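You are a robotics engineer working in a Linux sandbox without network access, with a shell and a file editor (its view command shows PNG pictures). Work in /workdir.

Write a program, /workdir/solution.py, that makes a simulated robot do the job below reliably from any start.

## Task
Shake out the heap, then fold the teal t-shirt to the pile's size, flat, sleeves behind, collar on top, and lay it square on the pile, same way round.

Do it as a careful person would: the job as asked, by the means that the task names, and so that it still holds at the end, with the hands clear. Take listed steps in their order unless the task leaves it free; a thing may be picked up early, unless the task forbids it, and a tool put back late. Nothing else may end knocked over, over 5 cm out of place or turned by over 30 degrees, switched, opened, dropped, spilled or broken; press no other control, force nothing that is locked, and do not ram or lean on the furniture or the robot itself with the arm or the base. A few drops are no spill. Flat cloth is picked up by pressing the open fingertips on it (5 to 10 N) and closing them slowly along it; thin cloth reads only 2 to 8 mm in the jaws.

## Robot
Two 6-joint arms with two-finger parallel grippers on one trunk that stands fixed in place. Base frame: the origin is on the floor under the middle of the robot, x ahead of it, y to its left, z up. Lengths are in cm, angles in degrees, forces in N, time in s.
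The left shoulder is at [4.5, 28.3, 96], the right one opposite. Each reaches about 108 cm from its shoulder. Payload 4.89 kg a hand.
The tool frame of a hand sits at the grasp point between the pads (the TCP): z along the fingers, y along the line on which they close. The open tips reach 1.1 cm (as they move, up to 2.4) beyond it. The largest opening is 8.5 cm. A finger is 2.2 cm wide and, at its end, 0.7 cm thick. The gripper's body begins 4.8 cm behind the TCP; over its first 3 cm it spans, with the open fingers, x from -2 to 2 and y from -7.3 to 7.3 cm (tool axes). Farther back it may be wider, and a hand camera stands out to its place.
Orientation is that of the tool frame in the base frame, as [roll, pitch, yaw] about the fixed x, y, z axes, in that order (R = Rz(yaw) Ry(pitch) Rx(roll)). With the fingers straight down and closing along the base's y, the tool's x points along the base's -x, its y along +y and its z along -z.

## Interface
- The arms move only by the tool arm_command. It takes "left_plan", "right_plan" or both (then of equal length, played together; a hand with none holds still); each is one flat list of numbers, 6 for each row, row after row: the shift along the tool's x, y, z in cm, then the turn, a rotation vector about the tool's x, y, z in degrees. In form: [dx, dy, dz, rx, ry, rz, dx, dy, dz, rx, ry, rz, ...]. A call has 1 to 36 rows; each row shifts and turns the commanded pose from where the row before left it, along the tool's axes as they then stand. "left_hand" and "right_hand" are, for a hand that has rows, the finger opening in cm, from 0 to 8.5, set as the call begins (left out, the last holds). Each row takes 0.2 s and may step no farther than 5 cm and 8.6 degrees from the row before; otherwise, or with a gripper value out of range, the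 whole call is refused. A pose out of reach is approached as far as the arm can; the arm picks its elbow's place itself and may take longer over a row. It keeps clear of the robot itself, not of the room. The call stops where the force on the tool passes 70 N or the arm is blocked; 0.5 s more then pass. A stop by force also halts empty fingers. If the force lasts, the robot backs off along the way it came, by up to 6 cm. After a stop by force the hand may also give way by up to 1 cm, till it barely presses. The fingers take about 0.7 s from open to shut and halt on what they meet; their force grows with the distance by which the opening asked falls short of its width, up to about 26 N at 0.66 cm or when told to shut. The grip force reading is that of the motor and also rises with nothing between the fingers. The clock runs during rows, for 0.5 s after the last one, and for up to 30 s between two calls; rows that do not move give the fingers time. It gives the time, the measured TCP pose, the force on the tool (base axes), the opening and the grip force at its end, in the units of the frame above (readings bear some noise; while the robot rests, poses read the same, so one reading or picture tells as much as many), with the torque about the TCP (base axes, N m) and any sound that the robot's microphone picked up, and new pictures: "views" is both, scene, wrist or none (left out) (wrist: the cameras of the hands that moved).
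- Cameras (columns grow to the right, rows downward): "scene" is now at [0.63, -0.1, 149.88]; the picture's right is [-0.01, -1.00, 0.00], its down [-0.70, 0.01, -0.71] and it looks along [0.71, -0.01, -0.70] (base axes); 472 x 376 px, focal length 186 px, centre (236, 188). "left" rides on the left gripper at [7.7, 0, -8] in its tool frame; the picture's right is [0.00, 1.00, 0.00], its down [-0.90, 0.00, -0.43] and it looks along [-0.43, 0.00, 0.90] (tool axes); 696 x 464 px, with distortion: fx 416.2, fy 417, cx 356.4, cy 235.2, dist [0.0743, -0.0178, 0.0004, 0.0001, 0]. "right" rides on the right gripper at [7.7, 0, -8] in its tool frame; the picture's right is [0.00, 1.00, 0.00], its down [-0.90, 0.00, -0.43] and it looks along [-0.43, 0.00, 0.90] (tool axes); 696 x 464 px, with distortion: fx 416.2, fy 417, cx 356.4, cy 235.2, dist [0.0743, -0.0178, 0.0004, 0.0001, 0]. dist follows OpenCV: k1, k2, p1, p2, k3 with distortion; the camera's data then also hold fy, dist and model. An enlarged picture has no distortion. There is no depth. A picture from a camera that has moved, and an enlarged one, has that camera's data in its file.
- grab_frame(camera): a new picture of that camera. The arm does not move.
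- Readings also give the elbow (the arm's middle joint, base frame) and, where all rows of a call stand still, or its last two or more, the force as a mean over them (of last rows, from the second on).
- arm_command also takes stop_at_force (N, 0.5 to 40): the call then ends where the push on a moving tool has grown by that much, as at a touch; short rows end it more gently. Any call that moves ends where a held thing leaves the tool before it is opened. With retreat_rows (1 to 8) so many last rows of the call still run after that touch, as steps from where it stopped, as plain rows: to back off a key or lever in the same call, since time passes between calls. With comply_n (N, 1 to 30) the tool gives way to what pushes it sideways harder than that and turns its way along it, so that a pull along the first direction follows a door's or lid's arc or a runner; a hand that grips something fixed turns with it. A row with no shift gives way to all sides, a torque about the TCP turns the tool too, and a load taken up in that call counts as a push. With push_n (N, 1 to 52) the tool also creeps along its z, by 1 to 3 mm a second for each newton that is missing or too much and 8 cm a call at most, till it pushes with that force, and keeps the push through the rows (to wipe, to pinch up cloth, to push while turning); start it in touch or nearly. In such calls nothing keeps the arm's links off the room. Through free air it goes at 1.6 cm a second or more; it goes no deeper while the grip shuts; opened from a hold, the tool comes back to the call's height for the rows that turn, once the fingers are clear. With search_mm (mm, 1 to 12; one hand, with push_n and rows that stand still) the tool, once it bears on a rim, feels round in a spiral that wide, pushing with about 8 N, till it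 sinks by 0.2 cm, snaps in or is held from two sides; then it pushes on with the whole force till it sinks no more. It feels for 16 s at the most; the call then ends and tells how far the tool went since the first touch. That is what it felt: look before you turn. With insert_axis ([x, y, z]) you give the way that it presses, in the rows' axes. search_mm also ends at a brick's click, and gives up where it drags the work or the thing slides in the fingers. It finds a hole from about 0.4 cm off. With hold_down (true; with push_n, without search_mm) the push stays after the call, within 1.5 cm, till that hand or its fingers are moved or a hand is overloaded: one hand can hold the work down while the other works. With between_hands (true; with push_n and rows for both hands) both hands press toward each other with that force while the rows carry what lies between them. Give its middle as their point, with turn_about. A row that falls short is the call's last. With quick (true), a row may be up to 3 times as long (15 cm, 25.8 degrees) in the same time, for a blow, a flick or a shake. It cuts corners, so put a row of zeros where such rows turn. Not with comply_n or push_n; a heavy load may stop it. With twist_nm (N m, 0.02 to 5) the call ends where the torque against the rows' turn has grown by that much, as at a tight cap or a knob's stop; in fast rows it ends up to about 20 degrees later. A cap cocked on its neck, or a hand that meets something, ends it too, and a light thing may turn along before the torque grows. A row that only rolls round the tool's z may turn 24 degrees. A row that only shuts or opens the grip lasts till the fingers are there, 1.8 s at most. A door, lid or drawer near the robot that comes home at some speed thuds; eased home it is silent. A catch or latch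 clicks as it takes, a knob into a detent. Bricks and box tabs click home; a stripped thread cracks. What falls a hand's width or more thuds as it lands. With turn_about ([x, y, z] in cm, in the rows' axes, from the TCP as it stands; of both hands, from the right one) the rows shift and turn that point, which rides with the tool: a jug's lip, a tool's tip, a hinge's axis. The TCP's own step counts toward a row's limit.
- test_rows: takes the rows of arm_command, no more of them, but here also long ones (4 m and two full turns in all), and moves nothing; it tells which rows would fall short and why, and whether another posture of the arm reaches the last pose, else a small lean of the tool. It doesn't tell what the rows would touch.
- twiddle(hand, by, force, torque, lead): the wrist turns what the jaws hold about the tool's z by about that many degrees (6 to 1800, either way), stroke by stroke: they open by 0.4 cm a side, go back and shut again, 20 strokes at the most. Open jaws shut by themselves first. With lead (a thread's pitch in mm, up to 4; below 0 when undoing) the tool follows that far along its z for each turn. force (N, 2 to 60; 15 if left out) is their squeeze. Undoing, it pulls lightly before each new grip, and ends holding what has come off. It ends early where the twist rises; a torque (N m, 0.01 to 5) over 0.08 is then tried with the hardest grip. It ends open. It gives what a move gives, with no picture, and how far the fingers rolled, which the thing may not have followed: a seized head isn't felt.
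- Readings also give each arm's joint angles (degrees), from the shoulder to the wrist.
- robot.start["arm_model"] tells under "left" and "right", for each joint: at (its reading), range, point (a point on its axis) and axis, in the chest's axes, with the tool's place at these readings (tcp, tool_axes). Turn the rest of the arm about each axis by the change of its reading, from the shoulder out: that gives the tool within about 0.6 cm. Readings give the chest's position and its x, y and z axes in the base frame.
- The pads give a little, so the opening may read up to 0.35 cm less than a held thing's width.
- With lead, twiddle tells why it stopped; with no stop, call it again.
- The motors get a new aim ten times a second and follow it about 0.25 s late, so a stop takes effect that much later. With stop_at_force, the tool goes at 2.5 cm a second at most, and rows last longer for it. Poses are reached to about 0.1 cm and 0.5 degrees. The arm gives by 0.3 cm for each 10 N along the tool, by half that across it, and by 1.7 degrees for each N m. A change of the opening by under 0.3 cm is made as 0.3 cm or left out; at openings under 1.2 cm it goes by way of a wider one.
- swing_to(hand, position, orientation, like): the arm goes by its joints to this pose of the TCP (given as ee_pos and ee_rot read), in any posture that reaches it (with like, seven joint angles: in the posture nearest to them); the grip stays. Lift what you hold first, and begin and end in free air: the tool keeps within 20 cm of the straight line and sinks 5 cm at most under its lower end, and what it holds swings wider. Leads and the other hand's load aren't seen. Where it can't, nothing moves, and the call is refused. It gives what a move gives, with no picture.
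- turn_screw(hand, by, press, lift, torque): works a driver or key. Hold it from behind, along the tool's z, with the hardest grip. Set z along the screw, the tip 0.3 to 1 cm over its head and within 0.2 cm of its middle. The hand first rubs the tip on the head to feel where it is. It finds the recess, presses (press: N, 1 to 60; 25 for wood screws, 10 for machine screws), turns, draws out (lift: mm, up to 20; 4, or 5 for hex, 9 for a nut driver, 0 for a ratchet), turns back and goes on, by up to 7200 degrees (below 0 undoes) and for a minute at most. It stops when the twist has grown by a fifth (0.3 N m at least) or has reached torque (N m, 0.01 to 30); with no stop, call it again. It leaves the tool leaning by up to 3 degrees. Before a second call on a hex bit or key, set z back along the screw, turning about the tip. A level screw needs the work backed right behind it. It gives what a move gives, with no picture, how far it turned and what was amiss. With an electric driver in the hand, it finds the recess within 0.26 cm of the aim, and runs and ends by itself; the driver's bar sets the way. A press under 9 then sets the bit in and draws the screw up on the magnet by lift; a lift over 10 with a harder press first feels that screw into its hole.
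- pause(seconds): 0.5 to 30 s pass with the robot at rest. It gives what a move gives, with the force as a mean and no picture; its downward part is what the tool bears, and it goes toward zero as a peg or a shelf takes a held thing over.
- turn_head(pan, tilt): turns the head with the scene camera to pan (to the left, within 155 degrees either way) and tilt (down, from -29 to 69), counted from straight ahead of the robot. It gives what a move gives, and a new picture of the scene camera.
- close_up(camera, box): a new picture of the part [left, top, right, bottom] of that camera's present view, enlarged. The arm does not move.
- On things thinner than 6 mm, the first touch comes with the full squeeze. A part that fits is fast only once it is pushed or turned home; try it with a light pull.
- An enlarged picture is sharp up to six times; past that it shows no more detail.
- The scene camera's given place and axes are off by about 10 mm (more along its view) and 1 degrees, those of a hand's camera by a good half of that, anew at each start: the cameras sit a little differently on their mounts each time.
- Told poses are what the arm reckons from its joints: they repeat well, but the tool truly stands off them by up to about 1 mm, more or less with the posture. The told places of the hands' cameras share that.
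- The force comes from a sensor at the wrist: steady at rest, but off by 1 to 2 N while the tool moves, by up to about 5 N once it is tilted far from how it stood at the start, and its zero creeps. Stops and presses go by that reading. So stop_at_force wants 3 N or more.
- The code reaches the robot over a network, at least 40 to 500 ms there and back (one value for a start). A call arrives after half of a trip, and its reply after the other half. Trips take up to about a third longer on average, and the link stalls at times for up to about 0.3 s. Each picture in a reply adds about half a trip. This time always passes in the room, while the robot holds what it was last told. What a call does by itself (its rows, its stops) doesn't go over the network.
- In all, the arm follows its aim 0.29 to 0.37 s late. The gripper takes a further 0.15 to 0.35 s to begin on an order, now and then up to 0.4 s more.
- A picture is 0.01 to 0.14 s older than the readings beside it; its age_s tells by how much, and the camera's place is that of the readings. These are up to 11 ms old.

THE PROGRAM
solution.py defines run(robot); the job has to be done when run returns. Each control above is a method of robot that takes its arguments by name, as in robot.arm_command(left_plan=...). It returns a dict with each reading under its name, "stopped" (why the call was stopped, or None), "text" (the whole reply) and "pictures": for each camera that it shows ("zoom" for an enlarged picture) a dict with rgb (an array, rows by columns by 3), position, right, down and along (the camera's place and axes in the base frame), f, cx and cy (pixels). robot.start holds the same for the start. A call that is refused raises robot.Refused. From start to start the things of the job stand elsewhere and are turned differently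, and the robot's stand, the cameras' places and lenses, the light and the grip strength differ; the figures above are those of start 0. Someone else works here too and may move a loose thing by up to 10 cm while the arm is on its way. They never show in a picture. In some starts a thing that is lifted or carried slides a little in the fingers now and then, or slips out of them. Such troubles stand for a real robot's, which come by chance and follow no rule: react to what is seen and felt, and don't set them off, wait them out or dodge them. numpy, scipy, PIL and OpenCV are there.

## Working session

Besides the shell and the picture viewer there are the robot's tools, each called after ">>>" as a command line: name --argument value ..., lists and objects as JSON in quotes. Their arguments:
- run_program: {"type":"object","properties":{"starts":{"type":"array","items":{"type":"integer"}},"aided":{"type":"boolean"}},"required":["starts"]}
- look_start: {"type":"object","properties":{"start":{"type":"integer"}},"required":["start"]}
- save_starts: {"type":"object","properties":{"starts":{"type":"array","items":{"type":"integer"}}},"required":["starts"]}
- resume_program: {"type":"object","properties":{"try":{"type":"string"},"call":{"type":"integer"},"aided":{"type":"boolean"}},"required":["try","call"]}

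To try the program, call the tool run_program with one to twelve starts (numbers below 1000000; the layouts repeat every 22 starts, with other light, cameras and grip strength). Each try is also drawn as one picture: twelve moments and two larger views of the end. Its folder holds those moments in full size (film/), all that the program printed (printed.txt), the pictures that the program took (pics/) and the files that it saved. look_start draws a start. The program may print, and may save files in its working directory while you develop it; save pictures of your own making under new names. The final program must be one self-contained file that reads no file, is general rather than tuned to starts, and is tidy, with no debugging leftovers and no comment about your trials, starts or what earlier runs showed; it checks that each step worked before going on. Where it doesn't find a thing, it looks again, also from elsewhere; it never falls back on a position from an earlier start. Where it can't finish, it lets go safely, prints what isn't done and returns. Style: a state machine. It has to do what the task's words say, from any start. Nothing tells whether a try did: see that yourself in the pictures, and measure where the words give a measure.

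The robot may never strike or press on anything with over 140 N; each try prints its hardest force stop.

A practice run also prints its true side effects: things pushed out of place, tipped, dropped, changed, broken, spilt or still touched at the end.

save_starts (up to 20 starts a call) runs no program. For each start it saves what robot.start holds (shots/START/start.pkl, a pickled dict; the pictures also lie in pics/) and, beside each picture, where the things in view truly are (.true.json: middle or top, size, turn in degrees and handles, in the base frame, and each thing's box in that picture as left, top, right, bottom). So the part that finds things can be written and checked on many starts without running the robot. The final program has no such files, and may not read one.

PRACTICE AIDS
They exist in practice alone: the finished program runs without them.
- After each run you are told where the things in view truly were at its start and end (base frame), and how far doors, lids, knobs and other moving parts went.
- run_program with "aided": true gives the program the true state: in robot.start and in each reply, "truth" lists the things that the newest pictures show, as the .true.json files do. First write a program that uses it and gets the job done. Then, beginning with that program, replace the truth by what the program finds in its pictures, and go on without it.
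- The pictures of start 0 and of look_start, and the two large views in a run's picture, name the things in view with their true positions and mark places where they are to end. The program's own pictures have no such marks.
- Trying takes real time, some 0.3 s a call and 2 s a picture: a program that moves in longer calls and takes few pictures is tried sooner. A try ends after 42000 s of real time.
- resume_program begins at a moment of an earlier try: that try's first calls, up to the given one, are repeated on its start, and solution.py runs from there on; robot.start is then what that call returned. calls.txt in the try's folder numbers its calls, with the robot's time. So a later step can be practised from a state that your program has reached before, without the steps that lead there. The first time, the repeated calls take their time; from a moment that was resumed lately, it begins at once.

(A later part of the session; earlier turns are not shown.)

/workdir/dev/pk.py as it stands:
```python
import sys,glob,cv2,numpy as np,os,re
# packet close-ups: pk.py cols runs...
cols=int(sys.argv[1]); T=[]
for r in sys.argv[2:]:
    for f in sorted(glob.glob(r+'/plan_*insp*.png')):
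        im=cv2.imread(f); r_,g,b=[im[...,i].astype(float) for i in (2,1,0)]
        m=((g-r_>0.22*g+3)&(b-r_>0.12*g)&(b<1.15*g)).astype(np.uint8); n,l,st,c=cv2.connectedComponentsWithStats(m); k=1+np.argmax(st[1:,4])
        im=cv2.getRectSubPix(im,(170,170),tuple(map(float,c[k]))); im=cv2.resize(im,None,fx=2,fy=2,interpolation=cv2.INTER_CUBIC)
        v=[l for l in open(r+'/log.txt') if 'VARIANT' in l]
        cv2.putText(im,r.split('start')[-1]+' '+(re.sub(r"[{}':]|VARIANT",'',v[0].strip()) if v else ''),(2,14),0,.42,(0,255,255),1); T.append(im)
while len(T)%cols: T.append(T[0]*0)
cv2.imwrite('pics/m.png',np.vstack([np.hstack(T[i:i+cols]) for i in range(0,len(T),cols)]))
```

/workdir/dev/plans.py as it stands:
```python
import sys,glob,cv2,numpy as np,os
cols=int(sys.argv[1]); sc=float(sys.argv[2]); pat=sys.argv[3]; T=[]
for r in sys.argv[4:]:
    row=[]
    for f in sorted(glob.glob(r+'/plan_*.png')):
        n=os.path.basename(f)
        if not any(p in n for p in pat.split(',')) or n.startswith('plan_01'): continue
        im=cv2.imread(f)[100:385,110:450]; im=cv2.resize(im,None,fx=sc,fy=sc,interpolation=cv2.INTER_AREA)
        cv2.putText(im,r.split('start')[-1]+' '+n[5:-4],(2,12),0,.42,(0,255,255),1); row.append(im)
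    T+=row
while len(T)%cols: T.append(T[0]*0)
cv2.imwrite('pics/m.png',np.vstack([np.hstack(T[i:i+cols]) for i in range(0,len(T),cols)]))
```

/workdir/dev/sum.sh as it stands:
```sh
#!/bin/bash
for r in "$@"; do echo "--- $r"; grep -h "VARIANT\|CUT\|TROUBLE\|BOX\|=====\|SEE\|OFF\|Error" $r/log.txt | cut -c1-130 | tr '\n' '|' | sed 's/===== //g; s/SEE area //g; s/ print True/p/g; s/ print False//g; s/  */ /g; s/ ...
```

>>> run_program --starts '[34,35,36,37,38,39,40,41,42,43,44,45]' --aided true

```text
start 34: the program ran to its end; ended at 242 s after 100 calls; force stops 0; side effects: none; picture: runs/021_start34/film.png
truly, at the start (base frame, cm): small teal t-shirt middle [73.5, 2.5, 76.2], its own corners (two of the hem, then the upper outer ends) [[67.3, 2.1, 73.1], [70.9, 1.6, 73.2], [76.9, -6.7, 73.1], [68.4, 10.0, 73.1]], the middle of its top edge [83.2, 0.8, 73.2], 21% lying open; folded small t-shirt middle [79.3, -34.2, 76.1], turned -100.0 degrees; folded small t-shirt middle [79.2, -34.3, 74.0], turned -103.0 degrees
truly, at the end (base frame, cm): small teal t-shirt middle [78.7, -33.8, 79.0], its own corners (two of the hem, then the upper outer ends) [[86.9, -31.4, 78.2], [84.8, -41.7, 78.2], [84.4, -33.1, 79.1], [83.2, -33.9, 77.9]], the middle of its top edge [89.8, -35.1, 77.3], 28% lying open; folded small t-shirt middle [79.3, -34.2, 76.1], turned -100.0 degrees

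start 35: the program ran to its end; ended at 264 s after 113 calls; force stops 0; side effects: none; picture: runs/021_start35/film.png
truly, at the start (base frame, cm): small teal t-shirt middle [73.5, 2.5, 76.2], its own corners (two of the hem, then the upper outer ends) [[67.4, 2.1, 73.1], [70.9, 1.5, 73.2], [76.9, -6.7, 73.1], [68.4, 10.0, 73.1]], the middle of its top edge [83.2, 0.7, 73.2], 21% lying open; folded small t-shirt middle [78.5, -32.4, 76.1], turned -75.0 degrees; folded small t-shirt middle [78.4, -31.5, 74.0], turned -78.0 degrees
truly, at the end (base frame, cm): small teal t-shirt middle [69.1, 3.4, 73.5], its own corners (two of the hem, then the upper outer ends) [[88.1, 20.9, 73.3], [90.0, -10.3, 74.3], [61.8, -22.1, 74.6], [61.6, 26.4, 74.0]], the middle of its top edge [68.8, 2.4, 73.6], 73% lying open

start 36: the program ran to its end; ended at 268 s after 136 calls; force stops 0; side effects: tee pile was pushed out of place; picture: runs/021_start36/film.png
truly, at the start (base frame, cm): small teal t-shirt middle [73.5, 2.5, 76.2], its own corners (two of the hem, then the upper outer ends) [[67.4, 2.1, 73.1], [70.9, 1.5, 73.2], [76.9, -6.7, 73.1], [68.4, 10.0, 73.1]], the middle of its top edge [83.2, 0.7, 73.2], 21% lying open; folded small t-shirt middle [90.1, -35.6, 76.1], turned -99.0 degrees; folded small t-shirt middle [90.0, -35.8, 74.0], turned -101.0 degrees
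truly, at the end (base frame, cm): small teal t-shirt middle [67.5, -1.3, 73.5], its own corners (two of the hem, then the upper outer ends) [[59.8, 26.6, 74.6], [81.8, 10.6, 73.3], [77.1, -21.3, 73.5], [80.8, 3.6, 73.8]], the middle of its top edge [67.0, -18.5, 73.6], 56% lying open
The shirt does not lie neatly on the pile.

start 37: the program ran to its end; ended at 232 s after 117 calls; force stops 0; side effects: none; picture: runs/021_start37/film.png
truly, at the start (base frame, cm): small teal t-shirt middle [73.5, 2.5, 76.2], its own corners (two of the hem, then the upper outer ends) [[67.4, 2.1, 73.1], [70.9, 1.5, 73.2], [76.9, -6.7, 73.1], [68.4, 10.0, 73.1]], the middle of its top edge [83.2, 0.7, 73.2], 21% lying open; folded small t-shirt middle [83.3, -41.3, 76.1], turned -79.0 degrees; folded small t-shirt middle [83.3, -40.4, 74.0], turned -82.0 degrees
truly, at the end (base frame, cm): small teal t-shirt middle [81.3, -41.7, 79.0], its own corners (two of the hem, then the upper outer ends) [[86.5, -35.5, 78.7], [88.2, -44.9, 78.1], [86.1, -39.0, 78.6], [84.7, -39.9, 79.2]], the middle of its top edge [92.2, -39.5, 77.3], 29% lying open; folded small t-shirt middle [81.8, -41.9, 76.1], turned -77.0 degrees

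start 38: the program ran to its end; ended at 278 s after 137 calls; force stops 0; side effects: none; picture: runs/021_start38/film.png
truly, at the start (base frame, cm): small teal t-shirt middle [73.5, 2.5, 76.2], its own corners (two of the hem, then the upper outer ends) [[67.4, 2.1, 73.1], [70.9, 1.5, 73.2], [76.9, -6.7, 73.1], [68.4, 10.0, 73.1]], the middle of its top edge [83.2, 0.7, 73.2], 21% lying open; folded small t-shirt middle [81.2, -38.3, 76.1], turned -105.0 degrees; folded small t-shirt middle [81.0, -38.0, 74.0], turned -107.0 degrees; narrow chimney middle [70.0, -70.5, 76.5], turned -90.0 degrees
truly, at the end (base frame, cm): small teal t-shirt middle [66.3, -2.9, 73.8], its own corners (two of the hem, then the upper outer ends) [[56.7, 21.2, 69.2], [81.9, 7.7, 74.0], [70.4, -25.0, 73.4], [77.4, 4.7, 74.2]], the middle of its top edge [67.9, -18.3, 74.6], 48% lying open
The shirt does not lie neatly on the pile.

start 39: the program ran to its end; ended at 223 s after 113 calls; force stops 0; side effects: none; picture: runs/021_start39/film.png
truly, at the start (base frame, cm): small teal t-shirt middle [73.5, 2.5, 76.2], its own corners (two of the hem, then the upper outer ends) [[67.4, 2.1, 73.1], [70.9, 1.5, 73.2], [76.9, -6.7, 73.1], [68.4, 10.0, 73.1]], the middle of its top edge [83.2, 0.7, 73.2], 21% lying open; folded small t-shirt middle [79.2, -39.8, 76.1], turned -107.0 degrees; folded small t-shirt middle [79.0, -39.4, 74.0], turned -109.0 degrees
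truly, at the end (base frame, cm): small teal t-shirt middle [77.6, -39.4, 78.9], its own corners (two of the hem, then the upper outer ends) [[86.7, -37.0, 78.0], [83.0, -43.5, 79.1], [82.9, -39.4, 78.9], [83.2, -38.6, 78.1]], the middle of its top edge [88.1, -43.1, 77.3], 29% lying open; folded small t-shirt middle [78.0, -39.5, 76.1], turned -103.0 degrees; folded small t-shirt middle [78.5, -39.6, 74.0], turned -105.0 degrees

start 40: the program ran to its end; ended at 262 s after 114 calls; force stops 0; side effects: none; picture: runs/021_start40/film.png
truly, at the start (base frame, cm): small teal t-shirt middle [73.5, 2.5, 76.2], its own corners (two of the hem, then the upper outer ends) [[67.3, 2.1, 73.1], [70.9, 1.6, 73.2], [76.9, -6.7, 73.1], [68.4, 10.0, 73.1]], the middle of its top edge [83.2, 0.8, 73.2], 21% lying open; folded small t-shirt middle [86.4, -30.3, 76.1], turned -112.0 degrees; folded small t-shirt middle [86.3, -29.5, 74.0], turned -115.0 degrees
truly, at the end (base frame, cm): small teal t-shirt middle [71.3, 1.3, 73.7], its own corners (two of the hem, then the upper outer ends) [[80.1, 4.9, 73.9], [64.1, 26.6, 73.2], [91.6, 11.8, 73.5], [64.3, -18.6, 74.9]], the middle of its top edge [80.8, -11.8, 73.4], 64% lying open

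start 41: the program ran to its end; ended at 268 s after 124 calls; force stops 0; side effects: none; picture: runs/021_start41/film.png
truly, at the start (base frame, cm): small teal t-shirt middle [73.5, 2.5, 76.2], its own corners (two of the hem, then the upper outer ends) [[67.4, 2.1, 73.1], [70.9, 1.5, 73.2], [76.9, -6.7, 73.1], [68.4, 10.0, 73.1]], the middle of its top edge [83.2, 0.7, 73.2], 21% lying open; folded small t-shirt middle [84.9, -24.6, 76.1], turned -86.0 degrees; folded small t-shirt middle [84.9, -24.1, 74.0], turned -89.0 degrees
truly, at the end (base frame, cm): small teal t-shirt middle [67.0, 5.7, 73.9], its own corners (two of the hem, then the upper outer ends) [[59.0, 31.8, 74.1], [78.2, 9.3, 75.2], [60.5, -19.7, 73.4], [85.3, 10.4, 73.5]], the middle of its top edge [61.6, 1.6, 73.1], 45% lying open

start 42: the program ran to its end; ended at 248 s after 121 calls; force stops 0; side effects: none; picture: runs/021_start42/film.png
truly, at the start (base frame, cm): small teal t-shirt middle [73.5, 2.5, 76.2], its own corners (two of the hem, then the upper outer ends) [[67.4, 2.1, 73.1], [70.9, 1.5, 73.2], [76.9, -6.7, 73.1], [68.4, 10.0, 73.1]], the middle of its top edge [83.2, 0.7, 73.2], 21% lying open
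truly, at the end (base frame, cm): small teal t-shirt middle [70.4, 8.1, 73.6], its own corners (two of the hem, then the upper outer ends) [[62.2, 35.1, 74.8], [80.2, 12.0, 74.7], [61.6, -17.5, 73.8], [89.7, 19.1, 73.3]], the middle of its top edge [80.0, -5.1, 73.2], 62% lying open

start 43: the program ran to its end; ended at 233 s after 119 calls; force stops 0; side effects: none; picture: runs/021_start43/film.png
truly, at the start (base frame, cm): small teal t-shirt middle [73.5, 2.5, 76.2], its own corners (two of the hem, then the upper outer ends) [[67.3, 2.1, 73.1], [70.9, 1.6, 73.2], [76.9, -6.7, 73.1], [68.4, 10.0, 73.1]], the middle of its top edge [83.2, 0.8, 73.2], 21% lying open; folded small t-shirt middle [89.2, -25.5, 76.1], turned -102.0 degrees; folded small t-shirt middle [89.0, -25.4, 74.0], turned -105.0 degrees
truly, at the end (base frame, cm): small teal t-shirt middle [87.1, -24.8, 78.9], its own corners (two of the hem, then the upper outer ends) [[95.5, -19.6, 77.9], [92.9, -28.9, 77.7], [90.8, -24.6, 78.7], [90.9, -23.9, 77.7]], the middle of its top edge [98.2, -27.9, 77.3], 29% lying open; folded small t-shirt middle [87.7, -25.4, 76.1], turned -101.0 degrees

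start 44: the program ran to its end; ended at 204 s after 98 calls; force stops 0; side effects: none; picture: runs/021_start44/film.png
truly, at the start (base frame, cm): small teal t-shirt middle [73.5, 2.5, 76.2], its own corners (two of the hem, then the upper outer ends) [[67.3, 2.1, 73.1], [70.9, 1.6, 73.2], [76.9, -6.7, 73.1], [68.4, 10.0, 73.1]], the middle of its top edge [83.2, 0.8, 73.2], 21% lying open; folded small t-shirt middle [87.8, -32.7, 76.1], turned -66.0 degrees; folded small t-shirt middle [87.5, -32.6, 74.0], turned -68.0 degrees
truly, at the end (base frame, cm): small teal t-shirt middle [87.4, -33.2, 78.9], its own corners (two of the hem, then the upper outer ends) [[93.3, -26.6, 78.1], [94.9, -33.5, 77.9], [90.8, -30.0, 80.1], [91.1, -31.7, 77.9]], the middle of its top edge [98.1, -29.3, 77.3], 30% lying open; folded small t-shirt middle [87.8, -32.7, 76.1], turned -66.0 degrees

start 45: the program ran to its end; ended at 241 s after 118 calls; force stops 0; side effects: none; picture: runs/021_start45/film.png
truly, at the start (base frame, cm): small teal t-shirt middle [73.5, 2.5, 76.2], its own corners (two of the hem, then the upper outer ends) [[67.4, 2.1, 73.1], [70.9, 1.5, 73.2], [76.9, -6.7, 73.1], [68.4, 10.0, 73.1]], the middle of its top edge [83.2, 0.7, 73.2], 21% lying open; folded small t-shirt middle [90.4, -28.5, 76.1], turned -109.0 degrees; folded small t-shirt middle [90.2, -27.9, 74.0], turned -112.0 degrees
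truly, at the end (base frame, cm): small teal t-shirt middle [89.0, -28.6, 78.9], its own corners (two of the hem, then the upper outer ends) [[97.3, -25.4, 77.9], [94.5, -35.2, 78.2], [95.3, -28.5, 79.4], [91.5, -28.5, 79.0]], the middle of its top edge [100.0, -30.8, 77.1], 29% lying open; folded small t-shirt middle [88.8, -28.2, 76.1], turned -104.0 degrees
```

```bash
cd /workdir; dev/sum.sh runs/021_start* | sed 's/BOX [^|]*|//g'; grep -H "BOX\|OFF" runs/021*/log.txt | grep -A1 OFF | cut -c1-140; python3 dev/pk.py 4 runs/021_start* && echo ok; cp pics/m.png pics/m1.png; python3 dev/plans.py 6 0.85 look runs/021_start* && echo ok
```

```text
--- runs/021_start34
look|302p|shake_out|look|1018p|lay_by_shoulders|look|1361p|fold_left_side|1058p|fold_right_side|763p|draw_pile_near|fold_in_half|762p|inspect|OFF [0.5 0.3] 3.0|
--- runs/021_start35
look|300p|shake_out|look|996|shake_out|look|767p|shake_out|look|1024|shake_out|look|1061|CUT|
--- runs/021_start36
look|305p|shake_out|look|1077p|lay_by_shoulders|look|1410p|fold_left_side|1092p|fold_right_side|771p|draw_pile_near|fold_in_half|772p|inspect|OFF [ 0.6 -0.1] 2.0|look|441p|shake_out|look|803|CUT|
--- runs/021_start37
look|306p|shake_out|look|1023p|lay_by_shoulders|look|1368p|fold_left_side|1077p|fold_right_side|775p|draw_pile_near|fold_in_half|775p|inspect|OFF [ 0.4 -0. ] 0.5|put_pile_back|inspect|OFF [-0.9 -0.1] 1.0|
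--- runs/021_start38
look|306p|shake_out|look|1027p|lay_by_shoulders|look|1411p|fold_left_side|1099p|fold_right_side|797p|draw_pile_near|fold_in_half|797p|inspect|OFF [ 0.3 -0. ] -1.0|look|444p|shake_out|look|677|CUT|
--- runs/021_start39
look|304p|shake_out|look|1020p|lay_by_shoulders|look|1391p|fold_left_side|1067p|fold_right_side|757p|draw_pile_near|fold_in_half|756p|inspect|OFF [ 0.3 -0.2] 2.0|put_pile_back|inspect|OFF [-0.7 -0.1] 3.5|
--- runs/021_start40
look|304|shake_out|look|1036|shake_out|look|1021|shake_out|look|762|shake_out|look|920|CUT|
--- runs/021_start41
look|296p|shake_out|look|969|shake_out|look|494|shake_out|look|939|shake_out|look|598|CUT|
--- runs/021_start42
look|305p|shake_out|look|1035|shake_out|look|1096|shake_out|look|1121|shake_out|look|915|CUT|
--- runs/021_start43
look|300p|shake_out|look|1041p|lay_by_shoulders|look|1358p|fold_left_side|1078p|fold_right_side|757p|draw_pile_near|fold_in_half|756p|inspect|OFF [0.5 0.2] -1.0|put_pile_back|inspect|OFF [-0.8 0.2] -1.0|
--- runs/021_start44
look|305p|shake_out|look|1016p|lay_by_shoulders|look|1408p|fold_left_side|1098p|fold_right_side|782p|draw_pile_near|fold_in_half|782p|inspect|OFF [ 0.5 -0.4] 0.0|
--- runs/021_start45
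look|304p|shake_out|look|956p|lay_by_shoulders|look|1363p|fold_left_side|1065p|fold_right_side|762p|draw_pile_near|fold_in_half|761p|inspect|OFF [ 0.8 -0.3] -1.5|put_pile_back|inspect|OFF [-0.4 0. ] 0.0|
runs/021_start34/log.txt:OFF [0.5 0.3] 3.0
runs/021_start34/log.txt:BOX [ 79.7 -33.8] -6.0 [-11.5  -9.9] [11.5  9.9]
--
runs/021_start36/log.txt:OFF [ 0.6 -0.1] 2.0
runs/021_start36/log.txt:BOX [ 81.1 -35.2] -2.2 [-11.4 -10.6] [11.4 10.6]
--
runs/021_start37/log.txt:OFF [ 0.4 -0. ] 0.5
runs/021_start37/log.txt:BOX [ 76.9 -43. ] 13.3 [-11.4 -10.3] [11.4 10.3]
runs/021_start37/log.txt:OFF [-0.9 -0.1] 1.0
runs/021_start37/log.txt:BOX [ 82.2 -41.8] 13.8 [-11.5 -10.3] [11.5 10.3]
--
runs/021_start38/log.txt:OFF [ 0.3 -0. ] -1.0
runs/021_start38/log.txt:BOX [ 76.7 -37.5] -13.2 [-11.2 -10.9] [11.2 10.9]
--
runs/021_start39/log.txt:OFF [ 0.3 -0.2] 2.0
runs/021_start39/log.txt:BOX [ 75.1 -39. ] -12.1 [-11.2 -10.4] [11.2 10.4]
runs/021_start39/log.txt:OFF [-0.7 -0.1] 3.5
runs/021_start39/log.txt:BOX [ 78.2 -39.6] -10.6 [-11.2 -10.4] [11.2 10.4]
--
runs/021_start43/log.txt:OFF [0.5 0.2] -1.0
runs/021_start43/log.txt:BOX [ 87.1 -24.6] -11.8 [-11.4  -9.9] [11.4  9.9]
runs/021_start43/log.txt:OFF [-0.8  0.2] -1.0
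runs/021_start43/log.txt:BOX [ 88.3 -24.9] -11.8 [-11.4  -9.9] [11.4  9.9]
--
runs/021_start44/log.txt:OFF [ 0.5 -0.4] 0.0
runs/021_start44/log.txt:BOX [ 88.4 -32.9] 24.8 [-11.4 -10. ] [11.4 10. ]
--
runs/021_start45/log.txt:OFF [ 0.8 -0.3] -1.5
runs/021_start45/log.txt:BOX [ 84.1 -27.4] -15.9 [-11.4 -10. ] [11.4 10. ]
runs/021_start45/log.txt:OFF [-0.4  0. ] 0.0
runs/021_start45/log.txt:BOX [ 89.7 -28.5] -14.4 [-11.5 -10. ] [11.5 10. ]
ok
ok
```

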